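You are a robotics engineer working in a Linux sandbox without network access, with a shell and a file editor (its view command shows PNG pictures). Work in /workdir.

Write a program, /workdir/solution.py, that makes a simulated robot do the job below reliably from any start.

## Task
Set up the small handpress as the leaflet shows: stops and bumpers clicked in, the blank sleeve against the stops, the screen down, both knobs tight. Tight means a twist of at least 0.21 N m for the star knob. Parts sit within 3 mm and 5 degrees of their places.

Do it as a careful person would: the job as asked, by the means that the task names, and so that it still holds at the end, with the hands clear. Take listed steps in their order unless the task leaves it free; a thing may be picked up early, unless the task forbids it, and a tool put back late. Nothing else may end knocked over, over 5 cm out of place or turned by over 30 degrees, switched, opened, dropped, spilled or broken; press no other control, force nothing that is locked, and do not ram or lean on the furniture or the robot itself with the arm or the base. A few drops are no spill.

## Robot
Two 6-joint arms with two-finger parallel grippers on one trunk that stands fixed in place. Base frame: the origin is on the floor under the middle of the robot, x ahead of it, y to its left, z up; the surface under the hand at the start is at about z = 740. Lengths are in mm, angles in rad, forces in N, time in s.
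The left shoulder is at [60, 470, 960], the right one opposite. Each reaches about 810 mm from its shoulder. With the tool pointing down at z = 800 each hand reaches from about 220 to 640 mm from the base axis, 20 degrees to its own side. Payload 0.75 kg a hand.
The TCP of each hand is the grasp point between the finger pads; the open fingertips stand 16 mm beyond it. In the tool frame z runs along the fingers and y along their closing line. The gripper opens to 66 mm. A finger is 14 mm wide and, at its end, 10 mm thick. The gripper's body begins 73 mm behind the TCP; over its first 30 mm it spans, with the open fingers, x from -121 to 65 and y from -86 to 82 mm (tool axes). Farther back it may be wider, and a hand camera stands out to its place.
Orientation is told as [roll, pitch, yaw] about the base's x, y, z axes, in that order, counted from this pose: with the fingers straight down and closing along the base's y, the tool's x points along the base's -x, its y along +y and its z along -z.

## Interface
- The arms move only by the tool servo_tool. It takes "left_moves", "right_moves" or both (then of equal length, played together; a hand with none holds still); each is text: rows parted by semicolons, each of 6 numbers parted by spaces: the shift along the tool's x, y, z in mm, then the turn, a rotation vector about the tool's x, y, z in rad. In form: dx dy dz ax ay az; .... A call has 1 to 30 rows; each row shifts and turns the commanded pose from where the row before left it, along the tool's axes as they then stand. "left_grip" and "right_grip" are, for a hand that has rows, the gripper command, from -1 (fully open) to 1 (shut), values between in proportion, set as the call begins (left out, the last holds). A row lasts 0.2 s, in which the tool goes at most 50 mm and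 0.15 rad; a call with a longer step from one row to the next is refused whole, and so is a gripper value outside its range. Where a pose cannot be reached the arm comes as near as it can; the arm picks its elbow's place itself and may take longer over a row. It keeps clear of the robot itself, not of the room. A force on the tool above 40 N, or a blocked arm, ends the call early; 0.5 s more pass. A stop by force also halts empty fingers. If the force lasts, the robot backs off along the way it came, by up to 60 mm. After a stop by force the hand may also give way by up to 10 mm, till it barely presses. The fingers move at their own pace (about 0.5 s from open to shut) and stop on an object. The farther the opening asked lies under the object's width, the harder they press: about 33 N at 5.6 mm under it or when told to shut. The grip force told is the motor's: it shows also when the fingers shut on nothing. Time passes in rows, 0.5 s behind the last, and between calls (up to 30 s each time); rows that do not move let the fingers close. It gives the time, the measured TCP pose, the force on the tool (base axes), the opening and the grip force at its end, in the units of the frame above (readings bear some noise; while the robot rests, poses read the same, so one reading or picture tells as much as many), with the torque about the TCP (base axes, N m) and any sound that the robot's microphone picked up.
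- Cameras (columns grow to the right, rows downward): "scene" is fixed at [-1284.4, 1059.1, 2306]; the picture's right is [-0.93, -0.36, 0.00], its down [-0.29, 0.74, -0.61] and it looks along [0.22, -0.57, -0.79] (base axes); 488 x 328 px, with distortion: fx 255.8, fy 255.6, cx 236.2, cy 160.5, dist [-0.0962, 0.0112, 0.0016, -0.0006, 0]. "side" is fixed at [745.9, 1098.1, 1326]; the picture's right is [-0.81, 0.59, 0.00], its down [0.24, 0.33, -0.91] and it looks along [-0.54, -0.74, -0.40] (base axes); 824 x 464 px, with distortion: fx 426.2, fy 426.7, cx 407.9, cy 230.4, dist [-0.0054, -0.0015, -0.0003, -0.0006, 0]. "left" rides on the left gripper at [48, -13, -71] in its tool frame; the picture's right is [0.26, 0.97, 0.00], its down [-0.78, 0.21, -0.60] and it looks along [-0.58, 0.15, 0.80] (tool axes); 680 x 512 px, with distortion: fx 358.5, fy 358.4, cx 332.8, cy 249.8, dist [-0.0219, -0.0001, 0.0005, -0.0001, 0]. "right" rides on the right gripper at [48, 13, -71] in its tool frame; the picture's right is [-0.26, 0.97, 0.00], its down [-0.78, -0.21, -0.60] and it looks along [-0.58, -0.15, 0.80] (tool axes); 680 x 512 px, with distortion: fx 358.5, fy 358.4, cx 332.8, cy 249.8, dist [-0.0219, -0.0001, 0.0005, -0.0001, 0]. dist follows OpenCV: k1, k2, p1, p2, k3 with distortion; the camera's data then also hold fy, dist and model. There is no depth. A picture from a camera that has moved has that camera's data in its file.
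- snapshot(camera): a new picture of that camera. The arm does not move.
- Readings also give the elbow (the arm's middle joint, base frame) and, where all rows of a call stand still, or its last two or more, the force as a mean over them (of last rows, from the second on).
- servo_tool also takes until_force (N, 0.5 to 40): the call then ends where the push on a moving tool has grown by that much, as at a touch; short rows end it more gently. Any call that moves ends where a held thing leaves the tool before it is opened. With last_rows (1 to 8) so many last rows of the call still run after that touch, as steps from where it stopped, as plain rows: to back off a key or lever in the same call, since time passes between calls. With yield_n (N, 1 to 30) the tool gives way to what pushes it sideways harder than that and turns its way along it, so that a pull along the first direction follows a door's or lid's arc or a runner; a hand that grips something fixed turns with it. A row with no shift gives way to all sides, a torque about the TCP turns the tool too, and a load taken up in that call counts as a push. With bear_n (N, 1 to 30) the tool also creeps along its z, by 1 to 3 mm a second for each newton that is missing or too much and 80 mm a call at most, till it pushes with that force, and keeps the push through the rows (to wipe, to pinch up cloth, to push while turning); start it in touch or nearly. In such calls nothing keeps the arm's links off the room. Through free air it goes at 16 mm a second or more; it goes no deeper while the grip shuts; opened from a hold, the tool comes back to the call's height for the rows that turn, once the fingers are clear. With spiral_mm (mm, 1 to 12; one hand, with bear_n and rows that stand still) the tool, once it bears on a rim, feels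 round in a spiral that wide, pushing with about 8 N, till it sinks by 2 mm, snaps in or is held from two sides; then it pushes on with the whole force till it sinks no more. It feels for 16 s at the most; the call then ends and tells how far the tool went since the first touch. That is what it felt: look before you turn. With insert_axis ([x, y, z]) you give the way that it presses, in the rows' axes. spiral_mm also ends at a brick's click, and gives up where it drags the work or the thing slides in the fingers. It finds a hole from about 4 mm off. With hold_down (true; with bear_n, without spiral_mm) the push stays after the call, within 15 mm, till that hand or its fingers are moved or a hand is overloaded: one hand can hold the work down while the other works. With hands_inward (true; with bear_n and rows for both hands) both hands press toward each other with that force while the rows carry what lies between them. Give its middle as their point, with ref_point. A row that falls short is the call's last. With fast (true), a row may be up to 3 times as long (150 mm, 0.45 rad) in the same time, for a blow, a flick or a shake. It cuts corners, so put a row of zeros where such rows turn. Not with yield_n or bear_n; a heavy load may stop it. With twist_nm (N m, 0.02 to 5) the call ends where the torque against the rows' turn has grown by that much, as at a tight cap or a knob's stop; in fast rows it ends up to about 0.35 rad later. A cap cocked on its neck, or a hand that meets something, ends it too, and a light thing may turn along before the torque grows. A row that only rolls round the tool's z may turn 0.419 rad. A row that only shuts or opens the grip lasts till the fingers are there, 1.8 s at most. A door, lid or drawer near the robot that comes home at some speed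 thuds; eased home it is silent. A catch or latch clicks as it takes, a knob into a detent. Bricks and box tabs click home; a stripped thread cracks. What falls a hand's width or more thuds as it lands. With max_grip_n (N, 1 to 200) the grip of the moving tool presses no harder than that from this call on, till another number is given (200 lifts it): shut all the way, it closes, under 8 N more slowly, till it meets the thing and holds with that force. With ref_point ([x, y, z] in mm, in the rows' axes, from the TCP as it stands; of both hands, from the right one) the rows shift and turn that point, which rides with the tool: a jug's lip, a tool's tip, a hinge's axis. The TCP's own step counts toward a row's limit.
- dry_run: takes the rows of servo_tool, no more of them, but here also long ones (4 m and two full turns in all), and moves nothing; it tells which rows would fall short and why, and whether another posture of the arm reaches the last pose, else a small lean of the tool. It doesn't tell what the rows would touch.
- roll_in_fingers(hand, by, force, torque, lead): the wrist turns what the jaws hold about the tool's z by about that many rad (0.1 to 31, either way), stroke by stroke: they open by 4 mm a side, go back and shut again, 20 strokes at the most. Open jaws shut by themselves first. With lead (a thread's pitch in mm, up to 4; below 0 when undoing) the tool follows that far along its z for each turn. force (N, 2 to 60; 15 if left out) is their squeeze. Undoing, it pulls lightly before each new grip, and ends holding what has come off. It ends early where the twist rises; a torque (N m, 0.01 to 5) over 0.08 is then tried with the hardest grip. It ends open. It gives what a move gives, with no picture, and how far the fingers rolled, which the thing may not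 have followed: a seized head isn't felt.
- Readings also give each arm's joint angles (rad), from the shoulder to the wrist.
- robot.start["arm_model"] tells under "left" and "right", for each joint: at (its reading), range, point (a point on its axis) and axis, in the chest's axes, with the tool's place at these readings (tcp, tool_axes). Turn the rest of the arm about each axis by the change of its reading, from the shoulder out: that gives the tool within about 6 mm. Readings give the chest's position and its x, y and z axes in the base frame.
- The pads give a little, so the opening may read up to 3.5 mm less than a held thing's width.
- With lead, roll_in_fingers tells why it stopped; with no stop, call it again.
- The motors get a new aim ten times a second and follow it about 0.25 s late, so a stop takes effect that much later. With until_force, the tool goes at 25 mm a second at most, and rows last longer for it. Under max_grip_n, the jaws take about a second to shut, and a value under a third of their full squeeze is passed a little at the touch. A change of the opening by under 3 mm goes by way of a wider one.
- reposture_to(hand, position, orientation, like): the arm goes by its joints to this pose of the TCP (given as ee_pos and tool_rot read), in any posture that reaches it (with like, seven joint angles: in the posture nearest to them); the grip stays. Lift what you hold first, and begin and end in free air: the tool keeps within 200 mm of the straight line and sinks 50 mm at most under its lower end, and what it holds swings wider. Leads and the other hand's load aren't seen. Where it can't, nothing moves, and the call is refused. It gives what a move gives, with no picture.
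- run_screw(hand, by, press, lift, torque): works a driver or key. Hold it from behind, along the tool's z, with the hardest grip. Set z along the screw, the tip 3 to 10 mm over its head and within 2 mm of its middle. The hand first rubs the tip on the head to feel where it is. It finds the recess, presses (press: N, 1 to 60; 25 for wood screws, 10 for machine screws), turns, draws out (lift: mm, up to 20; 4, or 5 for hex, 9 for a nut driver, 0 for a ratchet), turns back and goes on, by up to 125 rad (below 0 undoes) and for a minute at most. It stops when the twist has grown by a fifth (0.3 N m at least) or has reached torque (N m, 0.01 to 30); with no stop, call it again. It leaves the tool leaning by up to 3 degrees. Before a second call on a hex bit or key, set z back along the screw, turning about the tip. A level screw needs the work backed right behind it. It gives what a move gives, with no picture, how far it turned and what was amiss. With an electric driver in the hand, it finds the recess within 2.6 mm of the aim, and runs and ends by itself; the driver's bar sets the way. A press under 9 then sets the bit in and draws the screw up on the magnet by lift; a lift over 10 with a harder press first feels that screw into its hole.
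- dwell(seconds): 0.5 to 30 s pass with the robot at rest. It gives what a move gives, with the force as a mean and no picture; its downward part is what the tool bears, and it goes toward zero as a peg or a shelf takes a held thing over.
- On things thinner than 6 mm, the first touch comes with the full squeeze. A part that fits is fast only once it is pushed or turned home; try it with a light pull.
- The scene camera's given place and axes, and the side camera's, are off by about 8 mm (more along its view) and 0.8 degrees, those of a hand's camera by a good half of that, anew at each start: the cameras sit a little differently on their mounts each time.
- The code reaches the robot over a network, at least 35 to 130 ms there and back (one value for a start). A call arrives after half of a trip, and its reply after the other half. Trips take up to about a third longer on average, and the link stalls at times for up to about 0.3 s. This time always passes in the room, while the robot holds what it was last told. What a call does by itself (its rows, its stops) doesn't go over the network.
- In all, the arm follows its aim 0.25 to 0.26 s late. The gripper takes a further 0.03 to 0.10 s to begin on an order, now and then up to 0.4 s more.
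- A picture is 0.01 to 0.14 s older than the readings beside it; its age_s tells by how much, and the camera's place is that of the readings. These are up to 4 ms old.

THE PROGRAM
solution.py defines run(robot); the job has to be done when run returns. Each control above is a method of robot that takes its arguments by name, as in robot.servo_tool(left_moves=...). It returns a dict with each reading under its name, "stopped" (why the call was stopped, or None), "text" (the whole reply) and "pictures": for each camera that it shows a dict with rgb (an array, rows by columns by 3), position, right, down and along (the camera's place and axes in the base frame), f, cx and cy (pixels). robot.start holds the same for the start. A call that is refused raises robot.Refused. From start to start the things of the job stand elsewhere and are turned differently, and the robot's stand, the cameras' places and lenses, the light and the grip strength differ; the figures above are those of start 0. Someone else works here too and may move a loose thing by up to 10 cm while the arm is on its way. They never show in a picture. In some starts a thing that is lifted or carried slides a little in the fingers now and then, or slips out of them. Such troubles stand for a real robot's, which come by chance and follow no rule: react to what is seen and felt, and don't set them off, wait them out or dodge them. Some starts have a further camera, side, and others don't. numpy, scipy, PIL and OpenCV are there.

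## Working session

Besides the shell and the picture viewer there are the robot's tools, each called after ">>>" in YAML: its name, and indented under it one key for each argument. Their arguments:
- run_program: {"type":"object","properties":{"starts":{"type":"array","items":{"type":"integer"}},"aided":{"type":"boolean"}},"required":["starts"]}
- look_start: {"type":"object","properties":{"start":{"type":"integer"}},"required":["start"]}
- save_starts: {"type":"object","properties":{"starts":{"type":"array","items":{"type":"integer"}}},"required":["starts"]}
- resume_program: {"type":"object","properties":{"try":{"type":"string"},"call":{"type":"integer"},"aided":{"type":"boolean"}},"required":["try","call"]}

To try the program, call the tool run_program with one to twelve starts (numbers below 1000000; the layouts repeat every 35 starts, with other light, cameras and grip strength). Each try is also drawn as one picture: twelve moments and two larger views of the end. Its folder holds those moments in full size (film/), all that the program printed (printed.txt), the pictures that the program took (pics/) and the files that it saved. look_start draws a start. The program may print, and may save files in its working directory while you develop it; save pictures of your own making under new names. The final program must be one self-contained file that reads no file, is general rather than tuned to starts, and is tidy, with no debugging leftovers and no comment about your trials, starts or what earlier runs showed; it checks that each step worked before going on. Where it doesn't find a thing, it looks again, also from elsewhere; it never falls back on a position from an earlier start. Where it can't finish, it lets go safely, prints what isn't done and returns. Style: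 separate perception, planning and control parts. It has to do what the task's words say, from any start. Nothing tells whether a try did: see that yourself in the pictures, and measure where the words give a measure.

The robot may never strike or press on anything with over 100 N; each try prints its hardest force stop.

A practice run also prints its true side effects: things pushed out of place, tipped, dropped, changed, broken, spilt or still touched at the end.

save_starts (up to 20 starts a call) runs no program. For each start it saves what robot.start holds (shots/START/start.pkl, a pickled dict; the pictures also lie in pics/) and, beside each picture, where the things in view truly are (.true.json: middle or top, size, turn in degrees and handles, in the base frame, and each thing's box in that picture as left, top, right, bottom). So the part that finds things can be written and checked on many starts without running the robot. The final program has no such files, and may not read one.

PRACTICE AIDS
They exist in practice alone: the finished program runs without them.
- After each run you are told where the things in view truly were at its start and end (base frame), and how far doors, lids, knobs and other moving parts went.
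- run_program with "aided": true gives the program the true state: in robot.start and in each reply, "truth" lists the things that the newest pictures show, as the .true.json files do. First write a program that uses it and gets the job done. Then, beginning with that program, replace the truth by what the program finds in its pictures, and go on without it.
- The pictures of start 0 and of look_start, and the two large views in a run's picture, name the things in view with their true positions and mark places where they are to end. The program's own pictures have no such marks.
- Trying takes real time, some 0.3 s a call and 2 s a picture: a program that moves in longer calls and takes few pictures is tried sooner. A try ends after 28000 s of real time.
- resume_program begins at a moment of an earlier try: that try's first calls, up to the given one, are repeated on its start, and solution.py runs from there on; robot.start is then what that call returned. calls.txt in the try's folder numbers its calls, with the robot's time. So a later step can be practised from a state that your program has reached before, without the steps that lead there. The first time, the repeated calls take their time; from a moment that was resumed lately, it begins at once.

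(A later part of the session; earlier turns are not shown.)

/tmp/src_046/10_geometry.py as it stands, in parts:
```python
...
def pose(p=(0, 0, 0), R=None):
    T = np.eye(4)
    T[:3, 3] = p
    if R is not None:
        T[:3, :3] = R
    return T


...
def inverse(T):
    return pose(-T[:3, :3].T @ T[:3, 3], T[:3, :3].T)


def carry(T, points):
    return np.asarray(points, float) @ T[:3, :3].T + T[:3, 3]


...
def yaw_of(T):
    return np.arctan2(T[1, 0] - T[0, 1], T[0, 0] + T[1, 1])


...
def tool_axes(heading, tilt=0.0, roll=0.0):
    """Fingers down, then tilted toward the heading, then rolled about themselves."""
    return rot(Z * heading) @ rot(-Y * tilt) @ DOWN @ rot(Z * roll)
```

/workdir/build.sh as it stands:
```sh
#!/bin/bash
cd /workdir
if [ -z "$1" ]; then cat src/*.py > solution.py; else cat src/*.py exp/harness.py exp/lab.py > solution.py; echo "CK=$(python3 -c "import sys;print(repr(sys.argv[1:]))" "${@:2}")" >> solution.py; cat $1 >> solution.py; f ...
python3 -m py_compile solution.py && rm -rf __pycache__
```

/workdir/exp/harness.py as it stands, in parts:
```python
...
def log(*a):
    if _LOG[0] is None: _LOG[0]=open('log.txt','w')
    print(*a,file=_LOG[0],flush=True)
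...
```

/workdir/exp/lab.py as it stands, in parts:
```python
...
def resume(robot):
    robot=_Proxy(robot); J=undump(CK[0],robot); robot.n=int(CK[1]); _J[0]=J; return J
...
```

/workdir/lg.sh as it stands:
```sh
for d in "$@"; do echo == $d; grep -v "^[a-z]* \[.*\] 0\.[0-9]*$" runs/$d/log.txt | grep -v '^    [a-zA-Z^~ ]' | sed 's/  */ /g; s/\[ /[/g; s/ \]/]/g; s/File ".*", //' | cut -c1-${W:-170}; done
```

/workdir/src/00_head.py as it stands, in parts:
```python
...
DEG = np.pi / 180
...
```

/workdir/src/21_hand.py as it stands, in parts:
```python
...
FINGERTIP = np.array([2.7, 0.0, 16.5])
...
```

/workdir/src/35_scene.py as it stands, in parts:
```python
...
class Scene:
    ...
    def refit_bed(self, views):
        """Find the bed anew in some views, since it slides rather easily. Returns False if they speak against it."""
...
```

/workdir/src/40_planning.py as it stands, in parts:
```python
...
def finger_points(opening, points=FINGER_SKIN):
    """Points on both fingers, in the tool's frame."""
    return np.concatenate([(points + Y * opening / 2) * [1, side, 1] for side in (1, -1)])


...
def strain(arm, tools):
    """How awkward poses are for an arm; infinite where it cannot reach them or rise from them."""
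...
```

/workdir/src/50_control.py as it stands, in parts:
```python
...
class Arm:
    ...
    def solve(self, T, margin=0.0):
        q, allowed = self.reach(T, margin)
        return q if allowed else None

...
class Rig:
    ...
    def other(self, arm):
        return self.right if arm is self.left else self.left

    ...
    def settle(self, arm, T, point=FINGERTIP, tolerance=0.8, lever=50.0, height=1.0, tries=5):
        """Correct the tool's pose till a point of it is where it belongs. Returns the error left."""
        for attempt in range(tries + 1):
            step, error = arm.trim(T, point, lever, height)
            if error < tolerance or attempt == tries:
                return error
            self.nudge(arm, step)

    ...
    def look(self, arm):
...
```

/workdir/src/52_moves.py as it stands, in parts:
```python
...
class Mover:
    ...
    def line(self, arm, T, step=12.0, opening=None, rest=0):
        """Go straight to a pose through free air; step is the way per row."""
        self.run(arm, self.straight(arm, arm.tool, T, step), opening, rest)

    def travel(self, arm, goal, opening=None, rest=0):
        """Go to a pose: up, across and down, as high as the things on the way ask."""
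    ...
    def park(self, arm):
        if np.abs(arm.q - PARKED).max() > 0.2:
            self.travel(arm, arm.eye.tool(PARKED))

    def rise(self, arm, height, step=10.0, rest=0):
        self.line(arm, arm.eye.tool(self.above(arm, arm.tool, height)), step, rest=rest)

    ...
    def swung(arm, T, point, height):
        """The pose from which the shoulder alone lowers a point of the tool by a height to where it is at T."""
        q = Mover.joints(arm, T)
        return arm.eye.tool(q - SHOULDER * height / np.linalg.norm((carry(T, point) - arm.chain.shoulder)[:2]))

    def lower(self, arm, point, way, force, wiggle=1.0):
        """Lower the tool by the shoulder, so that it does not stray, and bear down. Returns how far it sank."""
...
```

```bash
cd /workdir && sed -n 10,32p runs/048_start64/trace.txt | cut -c1-260; ls runs/048_start64 | head -30; ls runs/048_start64/film
```

```text
15 r  9 q  0.13  0.52  1.07  0.33  1.93  0.36 | dq  435.5 -142.9  110.1 -252.8  -20.1 -466.6 | lag   -0.6  -37.9    6.8   -3.7   -2.0   -5.2 | sag  -13.1  -22.2   -1.8    2.1   -3.3   -3.5 | play    1.4   11.7    2.5    3.7    1.3    4.6 | []
18 l  8 q -0.38  0.34  1.42  0.09  1.87 -0.72 | dq -520.8 -189.8  354.9 -239.8  -64.6 -1083.2 | lag    0.9  -26.1   -4.4   -0.7   -0.1   -0.0 | sag    1.5  -16.4  -13.2    2.3    1.6   -0.4 | play    0.2   14.4    7.1    1.8    4.2    2.0 | []
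18 r  8 q -0.31  0.33  1.42  0.10  1.87 -0.74 | dq -441.3 -198.4  347.6 -232.4  -62.4 -1096.7 | lag  -79.9  -21.6    4.0  -12.2   -0.2   12.6 | sag   -9.8  -23.4    0.0    1.5   -2.5   -2.6 | play    2.4   12.2    3.3    3.9    1.0    4.3 | []
19 r  3 q -0.31  0.33  1.42  0.10  1.87 -0.74 | dq   -0.1   -0.4    0.6   -0.0   -0.2   -0.2 | lag  -79.8  -21.2    3.4  -12.2    0.0   12.8 | sag   -9.8  -23.4    0.0    1.5   -2.5   -2.6 | play    2.4   12.2    3.3    3.9    1.0    4.3 | []
22 l 15 q  0.22  0.10  1.76 -0.50  1.48 -1.45 | dq  597.7 -233.7  344.9 -593.3 -388.4 -730.9 | lag    3.4  -21.3   -5.3   -7.6   -2.6    0.7 | sag    1.4  -15.0  -12.7    1.9    2.4    0.3 | play    0.2   13.8    7.3    1.9    3.9    1.7 | []
22 r 15 q  0.20  0.11  1.76 -0.51  1.49 -1.45 | dq  514.7 -216.8  337.9 -608.8 -382.0 -709.2 | lag    3.0  -27.7    5.3   -7.3   -7.3   -0.4 | sag  -18.0  -19.1    0.1   -1.4   -1.4    2.5 | play    3.3   11.2    3.3    4.9    0.6    3.3 | []
25 l 11 q  0.80  0.25  1.65 -0.63  0.85 -1.58 | dq  582.8  148.0 -109.7 -123.4 -630.5 -123.5 | lag    1.8   -1.7  -16.9   -6.3   -3.0    4.8 | sag    1.9  -12.7  -12.7   -0.4    2.0    0.9 | play    0.5   12.9    7.3    2.8    4.0    1.5 | []
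25 r 11 q  0.79  0.25  1.66 -0.63  0.86 -1.58 | dq  593.2  142.4 -103.5 -118.3 -628.7 -126.8 | lag    2.3   -4.9  -10.2   -7.2   -9.6    7.4 | sag   -8.3  -18.3    0.7   -1.7   -3.0    2.6 | play    4.3   10.9    3.5    5.0    1.2    3.2 | []
28 l 14 q  0.68  0.60  0.99 -0.57  1.71 -0.51 | dq -116.2  353.1 -660.5   55.8  861.6 1064.2 | lag   -1.9   -3.9  -18.2   -5.0    4.9    2.9 | sag    1.7  -13.3  -11.8   -1.3    1.8    2.5 | play    0.4   12.7    7.0    3.2    4.2    0.8 | []
28 r 14 q  0.67  0.60  1.00 -0.58  1.70 -0.51 | dq -122.8  356.4 -662.2   54.9  850.1 1067.9 | lag    0.3   -7.4  -15.0   -0.8    5.4    9.0 | sag   -6.4  -17.6   -1.5   -1.9   -4.6    5.0 | play    5.1   11.2    4.4    5.1    1.9    2.3 | []
31 l 10 q  0.36 -0.11  1.95 -0.30  1.35  0.20 | dq -327.4 -713.3  959.1  274.9 -359.8  710.1 | lag   -6.4  -16.3   -4.2   -1.3   -4.1    0.9 | sag    0.8  -14.3  -11.6   -3.4    1.4    2.4 | play    0.8   12.3    6.9    2.4    4.0    0.8 | []
31 r 10 q  0.34 -0.11  1.95 -0.30  1.35  0.20 | dq -325.4 -706.1  942.9  276.9 -351.0  712.7 | lag    1.1  -20.7    3.9    0.7   -4.6    5.8 | sag   -2.9  -17.9   -4.3   -3.1   -2.2    5.5 | play    4.1   11.1    5.4    4.6    2.8    2.5 | []
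34 r  3 q  0.00 -0.26  2.05 -0.00  1.35  0.01 | dq -340.1 -147.8  100.9  294.6    3.2 -194.6 | lag   -5.7  -19.0    2.5    5.1   -0.7   -5.3 | sag   -0.5  -15.4   -3.4   -3.3   -2.1    4.8 | play    3.1   10.1    5.7    4.5    2.8    2.2 | []
35 l 12 q  0.81  0.85  1.02  0.04  1.12 -0.06 | dq  457.7  967.4 -937.7  334.6 -226.3 -262.5 | lag   -1.1  -12.5   -3.9    0.3  -11.7    1.2 | sag   -1.2  -11.2  -11.5   -3.5    1.0    1.7 | play    1.5   11.3    7.0    2.3    4.2    0.5 | []
37 l  5 q  0.81  0.88  1.06  0.04  1.01 -0.06 | dq   -0.2   31.4   36.8    3.4 -111.3    0.4 | lag    0.5  -10.2    2.4    0.4   -5.3   -0.5 | sag   -1.6  -15.0   -7.1   -3.0   -1.6    1.7 | play    1.4   10.4    6.0    2.5    5.2    0.5 | []
38 l  3 q  0.81  0.90  1.06  0.04  1.03 -0.05 | dq   -0.1   18.8   -1.3   -0.1   14.0    4.2 | lag   -1.6  -12.7   -4.8    3.2   -4.6   -6.2 | sag   -1.6  -16.7   -6.1   -2.8   -1.1    1.7 | play    1.4    9.7    6.4    2.6    5.0    0.5 | []
39 l  3 q  0.81  0.90  1.06  0.04  1.02 -0.06 | dq   -0.2   -1.0    0.5   -1.4   -8.3   -7.4 | lag   -1.4  -31.5   -6.6    4.7   -6.6    1.1 | sag   -1.6  -18.4   -6.1   -2.8   -3.7    1.2 | play    1.4    9.0    6.4    2.6    4.0    0.5 | []
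40 l  1 q  0.81  0.90  1.06  0.04  1.02 -0.06 | dq    0.4   -0.2   -0.8   -1.4    0.6    2.9 | lag   -2.0  -31.5   -5.3    6.7   -4.0   -1.6 | sag   -1.6  -18.4   -6.1   -2.8   -3.3    1.3 | play    1.4    9.0    6.4    2.6    3.9    0.5 | []
41 l  3 q  0.81  0.91  1.05  0.04  1.02 -0.06 | dq    0.5   10.6   -0.7   -0.2   -2.4   -0.5 | lag   -2.1   -1.6   -4.5   -2.6   -0.3    1.9 | sag   -1.6  -18.4   -6.1   -2.8   -3.3    1.3 | play    1.4    9.0    6.4    2.6    3.9    0.5 | []
42 l  1 q  0.81  0.92  1.02  0.04  1.04 -0.06 | dq   -2.1   12.7  -29.9    0.1   20.9   -3.5 | lag   -4.9  -14.0    1.3    0.6  -12.3   -0.0 | sag   -1.6  -18.4   -6.1   -2.8   -3.3    1.3 | play    1.4    9.0    6.4    2.6    3.9    0.5 | []
43 l  4 q  0.81  0.89  1.01  0.04  1.09 -0.06 | dq   -1.7  -28.6  -13.9    0.5   58.3    0.8 | lag   -2.1  -45.1  -10.5   -0.6   -0.1   -0.4 | sag   -2.2  -19.8   -1.9   -2.8   -7.2    1.1 | play    1.6    8.5    5.5    2.6    3.0    0.6 | []
44 l  6 q  0.73  0.46  1.28 -0.00  1.48 -0.58 | dq  -75.5 -431.6  264.3  -37.1  382.3 -518.0 | lag    1.5  -33.3   -3.0   -2.6    5.2   -2.7 | sag   -2.2  -28.7   -2.9   -2.8   -5.9    1.1 | play    1.6    9.4    5.8    2.6    3.5    0.6 | []
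46 l  9 q  0.93  0.60  1.02  0.08  1.58  0.58 | dq  196.1  140.7 -252.9   78.2  102.3 1161.9 | lag   -1.2   -7.0  -10.1    3.2   -0.4    1.4 | sag   -0.6  -27.3   -4.6   -1.9   -3.6    0.1 | play    1.0    8.8    5.1    2.3    4.4    0.9 | []
calls.txt
film
film.png
log.txt
o001_bed.jpg
o002_find_bed.jpg
o003_bed.jpg
o004_bed.jpg
o005_find_bed.jpg
o006_bed.jpg
o007_bed.jpg
o008_find_bed.jpg
o009_bed.jpg
o010_platen.jpg
o011_platen.jpg
o012_bed.jpg
o013_bed.jpg
o014_find_platen.jpg
o015_bed.jpg
o016_find_bed.jpg
o017_bed.jpg
o018_bed.jpg
o019_find_bed.jpg
o020_bed.jpg
o021_bed.jpg
o022_find_bed.jpg
o023_bed.jpg
o024_stop.jpg
o025_stop.jpg
o026_bed.jpg
00_0s.png
01_64s.png
02_87s.png
03_124s.png
04_159s.png
05_230s.png
06_286s.png
07_394s.png
08_489s.png
09_672s.png
10_788s.png
11_882s.png
```

View /workdir/runs/048_start64/o001_bed.jpg

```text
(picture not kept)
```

```bash
cd /workdir && cat > exp/t_tip.py <<'EOF'
def run(robot):
    J=resume(robot); rig,mover,scene=J.rig,J.mover,J.scene; arm=rig.left
    mover.park(rig.right)
    def tool(x,y,z,yaw): return pose(carry(scene.bed.pose,(x,y,z)),tool_axes(yaw_of(scene.bed.pose)+yaw))@pose(-FINGERTIP)
    for yaw in (0,-np.pi/2):
        mover.travel(arm,tool(-70,30,50,yaw),66,rest=1); scene.refit_bed([rig.look(arm)])
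        mover.line(arm,tool(-70,30,20,yaw),opening=0,rest=3)
        for wall,sgn in ((50.5,-1),(-0.5,1)):
          for off in (0,3,5,7,9,11,13,16):
            T=tool(-70,wall+sgn*off,0,yaw)
            mover.line(arm,mover.swung(arm,T,FINGERTIP,8)); rig.settle(arm,mover.swung(arm,T,FINGERTIP,5),tolerance=0.8,tries=3)
            f=lambda:carry(inverse(scene.bed.pose)@arm.tool,FINGERTIP)
            mover.lower(arm,FINGERTIP,f()[2]+2,1.0,wiggle=0); a=f()
            mover.lower(arm,FINGERTIP,4,1.0,wiggle=0); b=f()
            mover.lower(arm,FINGERTIP,4,1.0,wiggle=0); c=f()
            log('yaw %.1f'%yaw,wall,off,*['(%.1f %.1f)'%(sgn*(p[1]-wall),p[2]) for p in (a,b,c)])
            mover.rise(arm,8-c[2])
    mover.rise(arm,40)
EOF
./build.sh exp/t_tip.py /workdir/runs/048_start64/s0.pkl 33; (for i in $(seq 1 40); do sleep 15; ps -eo pid,rss,pcpu,cmd --sort=-pcpu | head -4 | cut -c1-150; echo; done > /tmp/ps.log 2>&1 &) ; nproc; free -m
```

```text
2
               total        used        free      shared  buff/cache   available
Mem:            3987         344        3691          13         149        3642
Swap:              0           0           0
```

>>> resume_program:
  try: "048_start64"
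  call: 33

```text
start 64: the program ran to its end; ended at 312 s after 247 calls; force stops 0; side effects: none; picture: runs/049_start64/film.png
truly, at the start (base frame, mm): press bed middle [472.0, 50.0, 761.0], turned -90.0 degrees; glass platen middle [482.0, 289.0, 762.0], turned -88.0 degrees; blank sleeve middle [469.0, -392.0, 759.0], turned 2.0 degrees; sleeve screen middle [478.0, 428.0, 768.0], turned -88.0 degrees; clamp jaw middle [286.0, -250.0, 749.0], turned -54.0 degrees; clamp jaw middle [638.0, -152.0, 748.0], turned -52.0 degrees; small squeegee middle [590.0, -276.0, 787.0], turned -88.0 degrees; register stop middle [325.0, -109.0, 746.0], turned -70.0 degrees; register stop middle [382.0, -193.0, 760.0], turned -88.0 degrees; register stop middle [503.0, -126.0, 746.0], turned -132.0 degrees; screen bumper middle [481.0, -190.0, 761.0], turned -88.0 degrees; screen bumper middle [574.0, -111.0, 747.0], turned -18.0 degrees; star knob middle [407.0, -238.0, 759.0], turned 69.0 degrees; star knob middle [358.0, -310.0, 759.0], turned -152.0 degrees; fittings board middle [465.0, -295.0, 754.0], turned -88.0 degrees; screen hinge middle [614.0, 75.0, 775.0], turned to -0.0 degrees (shut 0.0, open 65.0)
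truly, at the end (base frame, mm): press bed middle [472.0, 50.0, 761.0], turned -90.0 degrees; glass platen middle [482.0, 289.0, 762.0], turned -88.0 degrees; blank sleeve middle [469.0, -392.0, 759.0], turned 2.0 degrees; sleeve screen middle [478.0, 428.0, 768.0], turned -88.0 degrees; clamp jaw middle [286.0, -250.0, 749.0], turned -54.0 degrees; clamp jaw middle [638.0, -152.0, 748.0], turned -52.0 degrees; small squeegee middle [590.0, -276.0, 787.0], turned -88.0 degrees; register stop middle [325.0, -109.0, 746.0], turned -70.0 degrees; register stop middle [382.0, -193.0, 760.0], turned -88.0 degrees; register stop middle [503.0, -126.0, 746.0], turned -132.0 degrees; screen bumper middle [481.0, -190.0, 761.0], turned -88.0 degrees; screen bumper middle [574.0, -111.0, 747.0], turned -18.0 degrees; star knob middle [407.0, -238.0, 759.0], turned 69.0 degrees; star knob middle [358.0, -310.0, 759.0], turned -152.0 degrees; screen hinge middle [614.0, 75.0, 775.0], turned to -0.0 degrees (shut 0.0, open 65.0); screen board middle [479.0, 386.0, 749.0], turned -88.0 degrees
truly, parts that move: screen hinge turns from 0 (shut) to 65 (open) degrees: -0 at the start, -0 to -0 on the way, -0 at the end
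```

```bash
cd /workdir; cat runs/049_start64/log.txt; sed -n 20,40p /tmp/ps.log
```

```text
  bed [-0.47 -1.02  0.67 -0.06  0.08 -0.16] 0.77
yaw 0.0 50.5 0 (-0.1 0.2) (0.0 0.1) (0.2 0.1)
yaw 0.0 50.5 3 (1.4 0.5) (1.0 0.5) (1.0 0.5)
yaw 0.0 50.5 5 (5.0 0.5) (5.0 0.5) (5.0 0.5)
yaw 0.0 50.5 7 (7.6 0.5) (7.6 0.4) (7.5 0.4)
yaw 0.0 50.5 9 (8.9 0.5) (8.9 0.4) (9.0 0.4)
yaw 0.0 50.5 11 (9.2 -0.2) (9.5 -2.8) (9.0 -5.4)
yaw 0.0 50.5 13 (13.1 -0.0) (12.5 -2.9) (11.8 -6.7)
yaw 0.0 50.5 16 (16.0 -0.4) (15.4 -3.7) (14.7 -6.1)
yaw 0.0 -0.5 0 (-1.6 0.4) (-1.7 0.4) (-1.7 0.4)
yaw 0.0 -0.5 3 (2.1 0.6) (2.1 0.5) (2.1 0.5)
yaw 0.0 -0.5 5 (4.4 0.6) (4.2 0.6) (4.2 0.6)
yaw 0.0 -0.5 7 (6.2 0.4) (6.1 0.4) (6.1 0.4)
yaw 0.0 -0.5 9 (9.7 -2.1) (9.8 -4.9) (10.4 -7.2)
yaw 0.0 -0.5 11 (12.1 -3.3) (13.8 -8.2) (13.9 -8.5)
yaw 0.0 -0.5 13 (14.2 -2.5) (15.4 -6.9) (15.1 -8.3)
yaw 0.0 -0.5 16 (16.1 -2.5) (16.3 -5.2) (17.5 -8.4)
  bed [-0.33  0.75  0.24 -0.03  0.05  0.11] 0.83
yaw -1.6 50.5 0 (-0.2 -0.1) (-0.2 -0.2) (-0.2 -0.2)
yaw -1.6 50.5 3 (2.4 -0.1) (2.4 -0.1) (2.4 -0.1)
yaw -1.6 50.5 5 (3.5 -0.0) (3.5 -0.0) (3.5 -0.0)
yaw -1.6 50.5 7 (3.6 0.2) (3.6 0.2) (3.6 0.2)
yaw -1.6 50.5 9 (6.1 -3.0) (5.3 -6.8) (5.4 -8.8)
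yaw -1.6 50.5 11 (11.9 -2.8) (11.1 -7.1) (10.5 -8.8)
yaw -1.6 50.5 13 (12.5 -2.3) (11.1 -5.3) (10.5 -8.4)
yaw -1.6 50.5 16 (15.9 -1.7) (13.3 -7.8) (12.9 -8.8)
yaw -1.6 -0.5 0 (-0.5 0.2) (-0.5 0.1) (-0.6 0.2)
yaw -1.6 -0.5 3 (2.0 0.2) (2.0 0.1) (2.0 0.1)
yaw -1.6 -0.5 5 (5.8 0.3) (5.9 0.3) (5.9 0.3)
yaw -1.6 -0.5 7 (6.8 0.3) (6.9 0.1) (6.9 0.2)
yaw -1.6 -0.5 9 (8.4 0.3) (8.5 0.3) (8.5 0.3)
yaw -1.6 -0.5 11 (11.6 -0.6) (12.0 -2.1) (12.2 -4.2)
yaw -1.6 -0.5 13 (13.8 -0.9) (14.4 -3.8) (15.4 -7.2)
yaw -1.6 -0.5 16 (18.2 -1.6) (19.1 -5.4) (19.8 -8.2)

  PID   RSS %CPU CMD
   48     0  1.3 [kswapd0]
 2490     0  0.6 [kdamond.0]

  PID   RSS %CPU CMD
   48     0  1.3 [kswapd0]
 2490     0  0.6 [kdamond.0]

  PID   RSS %CPU CMD
   48     0  1.3 [kswapd0]

  PID   RSS %CPU CMD
   48     0  1.3 [kswapd0]
```

```bash
cd /workdir && cat > exp/t_tip.py <<'EOF'
def run(robot):
    J=resume(robot); rig,mover,scene=J.rig,J.mover,J.scene
    P=np.array([0,0,16.])
    for arm,x,y,h in ((rig.left,-70,92,-0.7),(rig.right,-60,-38,0.8)):
        mover.park(rig.other(arm))
        f=lambda:inverse(scene.bed.pose)@arm.tool
        for tilt in (-30,-15,0,20,40,60):
            def tool(z): return pose(carry(scene.bed.pose,(x,y,z)),tool_axes(h,tilt*DEG))@pose(-P)
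            if arm.solve(tool(0)) is None or not np.isfinite(strain(arm,tool(0)[None])[0]): continue
            mover.travel(arm,tool(35),66,rest=1); scene.refit_bed([rig.look(arm)])
            T=tool(0)
            mover.line(arm,mover.swung(arm,T,P,12),opening=0,rest=3)
            mover.lower(arm,P,carry(f(),P)[2],1.0,wiggle=0); mover.lower(arm,P,2,1.0,wiggle=0)
            M=f(); box=carry(M,[(a,b,16) for a in (-7,7) for b in (-10,10)])[:,2].min()
            log(arm.name,tilt,'box16 %.1f'%box,'old %.1f'%carry(M,finger_points(0))[:,2].min(),'side tilt %.1f'%(M[2,1]/DEG))
            mover.rise(arm,30)
    arm=rig.left; mover.park(rig.right); f=lambda:carry(inverse(scene.bed.pose)@arm.tool,P)
    for yaw in (0,-np.pi/2):
        def tool(y,z): return pose(carry(scene.bed.pose,(-110,y,z)),tool_axes(yaw_of(scene.bed.pose)+yaw))@pose(-P)
        mover.travel(arm,tool(145,50),66,rest=1); scene.refit_bed([rig.look(arm)])
        mover.line(arm,tool(145,20),opening=0,rest=3)
        for z in (-5,-14,-25):
            mover.line(arm,tool(143,z)); out=[]
            for y in range(140,121,-3):
                mover.line(arm,tool(y,z)); out.append('%.1f'%(f()[1]-120))
            log('yaw %.1f'%yaw,z,'%.1f'%f()[2],*out)
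            mover.line(arm,tool(143,z))
        mover.rise(arm,60)
EOF
./build.sh exp/t_tip.py /workdir/runs/048_start64/s0.pkl 33
```

```text
(no output)
```

>>> resume_program:
  try: "048_start64"
  call: 33

```text
start 64: the program ran to its end; ended at 164 s after 107 calls; force stops 0; side effects: none; picture: runs/050_start64/film.png
truly, at the start (base frame, mm): press bed middle [472.0, 50.0, 761.0], turned -90.0 degrees; glass platen middle [482.0, 289.0, 762.0], turned -88.0 degrees; blank sleeve middle [469.0, -392.0, 759.0], turned 2.0 degrees; sleeve screen middle [478.0, 428.0, 768.0], turned -88.0 degrees; clamp jaw middle [286.0, -250.0, 749.0], turned -54.0 degrees; clamp jaw middle [638.0, -152.0, 748.0], turned -52.0 degrees; small squeegee middle [590.0, -276.0, 787.0], turned -88.0 degrees; register stop middle [325.0, -109.0, 746.0], turned -70.0 degrees; register stop middle [382.0, -193.0, 760.0], turned -88.0 degrees; register stop middle [503.0, -126.0, 746.0], turned -132.0 degrees; screen bumper middle [481.0, -190.0, 761.0], turned -88.0 degrees; screen bumper middle [574.0, -111.0, 747.0], turned -18.0 degrees; star knob middle [407.0, -238.0, 759.0], turned 69.0 degrees; star knob middle [358.0, -310.0, 759.0], turned -152.0 degrees; fittings board middle [465.0, -295.0, 754.0], turned -88.0 degrees; screen hinge middle [614.0, 75.0, 775.0], turned to -0.0 degrees (shut 0.0, open 65.0)
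truly, at the end (base frame, mm): press bed middle [472.0, 50.0, 761.0], turned -90.0 degrees; glass platen middle [482.0, 289.0, 762.0], turned -88.0 degrees; blank sleeve middle [469.0, -392.0, 759.0], turned 2.0 degrees; sleeve screen middle [478.0, 428.0, 768.0], turned -88.0 degrees; clamp jaw middle [286.0, -250.0, 749.0], turned -54.0 degrees; clamp jaw middle [638.0, -152.0, 748.0], turned -52.0 degrees; small squeegee middle [590.0, -276.0, 787.0], turned -88.0 degrees; register stop middle [325.0, -109.0, 746.0], turned -70.0 degrees; register stop middle [382.0, -193.0, 760.0], turned -88.0 degrees; register stop middle [503.0, -126.0, 746.0], turned -132.0 degrees; screen bumper middle [481.0, -190.0, 761.0], turned -88.0 degrees; screen bumper middle [574.0, -111.0, 747.0], turned -18.0 degrees; star knob middle [407.0, -238.0, 759.0], turned 69.0 degrees; star knob middle [358.0, -310.0, 759.0], turned -152.0 degrees; screen board middle [479.0, 386.0, 749.0], turned -88.0 degrees; screen hinge middle [614.0, 75.0, 775.0], turned to -0.0 degrees (shut 0.0, open 65.0)
truly, parts that move: screen hinge turns from 0 (shut) to 65 (open) degrees: -0 at the start, -0 to -0 on the way, -0 at the end
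```

```bash
cd /workdir; cat runs/050_start64/log.txt
```

```text
  bed [-0.67 -1.14  1.02 -0.03  0.11 -0.04] 0.80
left -30 box16 0.3 old 2.0 side tilt 0.1
  bed [-0.11  0.12 -0.26  0.02 -0.02 -0.02] 0.83
left -15 box16 0.4 old 1.0 side tilt 0.0
  bed [-0.21  0.04  0.15 -0.12  0.08 -0.06] 0.80
left 0 box16 2.8 old 1.2 side tilt 0.3
  bed [ 0.14 -0.31 -0.57  0.02 -0.03  0.03] 0.75
left 20 box16 1.0 old -0.7 side tilt 0.3
  bed [-0.12 -0.22  0.34  0.03  0.01 -0.  ] 0.78
left 40 box16 0.7 old -0.9 side tilt -0.4
  bed [ 0.18  0.96 -1.07  0.07 -0.1   0.08] 0.75
right 20 box16 0.3 old -1.5 side tilt 0.1
  bed [ 0.04  0.69  0.49  0.08 -0.01  0.02] 0.74
right 60 box16 0.0 old -1.2 side tilt 0.9
  bed [ 0.25 -1.45  0.58 -0.06  0.1  -0.1 ] 0.74
yaw 0.0 -5 -5.5 22.4 16.7 14.4 10.5 9.0 9.0 8.9
yaw 0.0 -14 -15.0 17.6 14.7 12.6 9.8 8.9 9.0 8.8
yaw 0.0 -25 -25.3 17.3 14.3 12.8 10.7 8.8 8.9 9.1
  bed [-0.32  1.05  0.24 -0.1   0.05 -0.  ] 0.83
yaw -1.6 -5 -5.7 17.8 15.7 12.4 10.4 8.4 6.0 6.1
yaw -1.6 -14 -14.4 19.3 17.4 14.0 11.8 7.5 6.1 6.2
yaw -1.6 -25 -26.0 19.5 16.3 14.2 11.2 7.9 6.0 6.2
```

```bash
cd /workdir && for s in 35 36 42 58; do W=130 bash lg.sh 048_start$s | grep -E "^==|platen|lead|inhand|SETB" | awk '/CHECKPOINT s1/{exit} {print}' | grep -v -E "search|recognise" | head -34 | awk '/proud|miss platen \[-?0/{print; exit} {print}'; done
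```

```text
== 048_start35
leg platen [478.51 223.76 757.15] 0.5 t 86
 reach platen left tilt 5 66.0 [0.85 -0.26 -0.23 -0.08 0.13 0.1] 0.61 0.68
 inhand [-0.13 0.38 -0.08 0.18 -0.35 0.28] 0.76 open 49.6
leg platen [475.7 228.44 779.46] 0.3 held t 103
 inhand [-0.11 -0.02 -0.02 0.04 0.03 -0.03] 0.78 open 49.6
 lead (2, 8, 6, 4, 4.5) [8.19 -1.71 15.83 -8.33 -2.17 0.13] [-1.2 1.2 -2.2]
 lead (2, 8, -2, 4, 4.5) [0.48 -1.21 12.08 -7.97 -1.49 0.64] [9.1 -7.7 -3.7]
 lead (0, 8, -1, 4, 4) [0.29 -0.16 10.97 -8.04 0.29 0.68] [-2. 6.1 0.3]
 lead (0, 8, -1, -2, 4) [0.34 0.34 10.35 -8.22 -0.34 -0.13] [9. -12.2 -4.7]
 lead (0, 0, -1, -1, 2) [0.29 0.89 7.73 -0.22 -0.27 0.32] [-1.6 1.8 0.2]
 lead (0, 0, 0, 0, 0) [0.29 0.87 0.68 0.07 0.25 -0.23] [-3.3 4.6 -0.6]
 platen left 0.22552262484305174 [0.21 0.8 0.23 -0.12 0.45 -0.24]
 miss platen [0.1 0.33 -0.5 -0.11 0.34 -0.08]
== 048_start36
leg platen [460.03 160.11 756.85] 1.0 t 85
 reach platen left tilt 20 66.0 [1.53 0.27 -0.21 -0.06 0.1 0.19] 0.61 0.30
SETBACK Failure('the platen is not where it was') t 94 59 
 miss platen [38.52 181.13 -4.64 -0.11 -0.07 -3.23]
leg platen [459.84 160.29 756.31] 1.0 t 116
 reach platen left tilt 20 66.0 [4.67 0.01 -0.17 -0.07 0.03 0.03] 0.64 0.71
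 inhand [0.31 0.21 0.1 -0.02 -0.59 -0.05] 0.71 open 49.5
leg platen [460.33 163.52 776.46] 0.6 held t 125
 inhand [-0.56 -0.07 -0.24 0.22 -0.33 0.] 0.74 open 49.5
 lead (2, 8, 6, 4, 4.5) [6.41 -3.8 17.89 -8.54 -2. 0.27] [0.9 0.2 0.]
 lead (2, 8, -2, 4, 4.5) [-9.17 -5.29 8.48 -8.08 -0.81 0.68] [5.1 -8. -3.]
 lead (0, 8, -1, 4, 4) [-10.26 -6.88 8.71 -8.17 0.98 0.09] [-4.2 7.6 0.9]
 lead (0, 8, -1, -2, 4) [-8.34 -0.15 7.27 -7.83 0.59 -0.09] [4.4 -11.4 -2.7]
SETBACK Failure('the platen slipped from the fingers') t 143 94 
 miss platen [-9.12 33.01 8.41 -0.13 -0.08 -1.62]
leg platen [412.27 13.16 769.2] 0.8 t 172
 reach platen right tilt 15 66.0 [1.69 -0.28 -0.17 0.08 0.05 0.07] 0.83 0.81
 inhand [-0.51 -0.12 -0.28 -0.02 -0.09 -0.06] 0.80 open 49.5
leg platen [412.79 10.92 787.64] 0.4 held t 190
 inhand [0.22 -0.02 0.11 0.05 0.07 -0.01] 0.79 open 49.5
 lead (2, 8, 6, 4, 4.5) [5.68 4.11 15.65 8.08 -1.99 -0.03] [-0.1 -0.1 -1.4]
 lead (2, 8, -2, 4, 4.5) [1.7 1.3 12.07 8.61 -1.87 -1.43] [11.4 8.8 -4.9]
 lead (0, 8, -1, 4, 4) [1.32 2.77 9.4 8.29 0.16 -0.76] [0.1 -4.4 -0.6]
 lead (0, 8, -1, -2, 4) [1.07 -0.89 7.39 7.93 0.07 0.1] [10. 13.8 -6.7]
 lead (0, 0, -1, -1, 2) [0.93 -1.42 6.49 0.03 -0.09 -0.05] [-3.7 -3.8 2.3]
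 lead (0, 0, 0, 0, 0) [0.68 -0.98 0.51 -0.07 0.2 0.05] [-0.2 -2.7 0.6]
 platen left -0.7006574107081178 [0.75 -0.69 -0.7 0.01 0.59 -0.07]
 miss platen [0.06 -0.06 -0.49 -0.5 0.01 -0.1]
== 048_start42
leg platen [473.6 169.12 758.42] 1.0 t 85
 reach platen left tilt 20 66.0 [2.43 0.55 -0.22 -0.07 0.1 0.24] 0.66 0.73
 inhand [-0.08 -0.19 -0. -0.02 -0.58 0.23] 0.76 open 49.7
leg platen [472.55 170.85 777.94] 0.7 held t 102
 inhand [1.1 0.83 5.27 0.2 -0.52 -0.2] 0.45 open 49.6
 lead (2, 8, 6, 4, 4.5) [7.79 -3.73 15.87 -8.4 -2.13 -0.11] [-0.9 1.8 -1.1]
 lead (2, 8, -2, 4, 4.5) [-11.17 -6.35 6.74 -7.91 -0.92 -0.02] [4.7 -8.1 -4.8]
 lead (0, 8, -1, 4, 4) [-11.74 -8.22 7.47 -8.3 0.74 -0.04] [-4.9 7.9 -0.6]
 lead (0, 8, -1, -2, 4) [-5.29 0.71 5.57 -7.57 0.67 -0.07] [6.6 -11.4 -3.7]
SETBACK Failure('the platen slipped from the fingers') t 121 82 
SETBACK Failure('the platen is not to be found') t 187 132 
SETBACK Failure('the platen is not to be found') t 274 181 
SETBACK Failure('the platen is not to be found') t 364 230 
SETBACK Failure('the platen is not to be found') t 452 279 
SETBACK Failure('the platen is not to be found') t 541 328 
SETBACK Failure('the platen is not to be found') t 622 377 
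SETBACK Failure('the platen is not to be found') t 706 426 
SETBACK Failure('the platen is not to be found') t 790 475 
SETBACK Failure('the platen is not to be found') t 877 524 
SETBACK Failure('the platen is not to be found') t 960 573 
SETBACK Failure('the platen is not to be found') t 1044 622 
== 048_start58
leg platen [433.76 335.37 757.36] 0.5 t 35
 reach platen left tilt 0 66.0 [0.86 -0.4 -0.26 -0.07 0.13 0.09] 0.70 0.72
 inhand [0.25 -0.1 0.18 0.12 -0.36 0.36] 0.77 open 49.4
leg platen [433.01 336.63 782.48] 0.3 held t 80
SETBACK Failure('the platen slipped from the fingers') t 84 50 
 miss platen [-5.2 -0.01 4.05 -0. 2.01 0.14]
leg platen [452.52 129.72 765.62] 0.5 t 110
 reach platen left tilt 0 66.0 [0.32 0.13 -0.18 -0.03 0.08 0.09] 0.69 0.70
 inhand [-0.05 -0.14 0.01 0.04 -0.13 0.24] 0.83 open 49.6
leg platen [451.39 129.59 787.12] 3.0 held staged t 132
 inhand [-0.03 -0. 0.01 0.03 0.05 -0.02] 0.78 open 49.6
leg platen [409.42 14.51 782.53] 0.6 t 143
 reach platen left tilt 5 66.0 [-0.45 0.11 -0.19 -0.05 0.18 0.12] 0.74 0.60
 inhand [0.9 -0.14 0.55 0.33 -0.47 -0.01] 0.73 open 49.7
leg platen [405.86 17.34 804.76] 0.3 held t 154
 inhand [-0.13 -0.04 -0.04 0.14 0.01 0.07] 0.75 open 49.7
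 lead (2, 8, 6, 4, 4.5) [4.25 -2.83 13.57 -7.86 -1.98 -0.08] [-0.5 -0.5 -0.7]
 lead (2, 8, -2, 4, 4.5) [-0.41 -1.44 13.48 -8. -1.9 0.57] [11.1 -6. -5.9]
 lead (0, 8, -1, 4, 4) [-0.55 -0.88 9.56 -8.12 -0.02 0.73] [-0.6 0.5 2.8]
 lead (0, 8, -1, -2, 4) [-0.72 0.47 9.75 -7.98 -0.42 -0.13] [11.4 -11.7 -6.3]
 lead (0, 0, -1, -1, 2) [-0.38 0.97 5.39 -0.51 -0.45 -0.21] [0.6 -1.4 1.7]
 lead (0, 0, 0, 0, 0) [-0.69 0.68 0.8 -0.11 -0.42 -0.18] [-0.7 0. 1.2]
 platen left -0.4723297024901285 [-0.55 0.79 -0.47 -0.37 -0.32 -0.11]
 miss platen [0.07 0.3 -1.01 0.08 -0.03 0.01]
```

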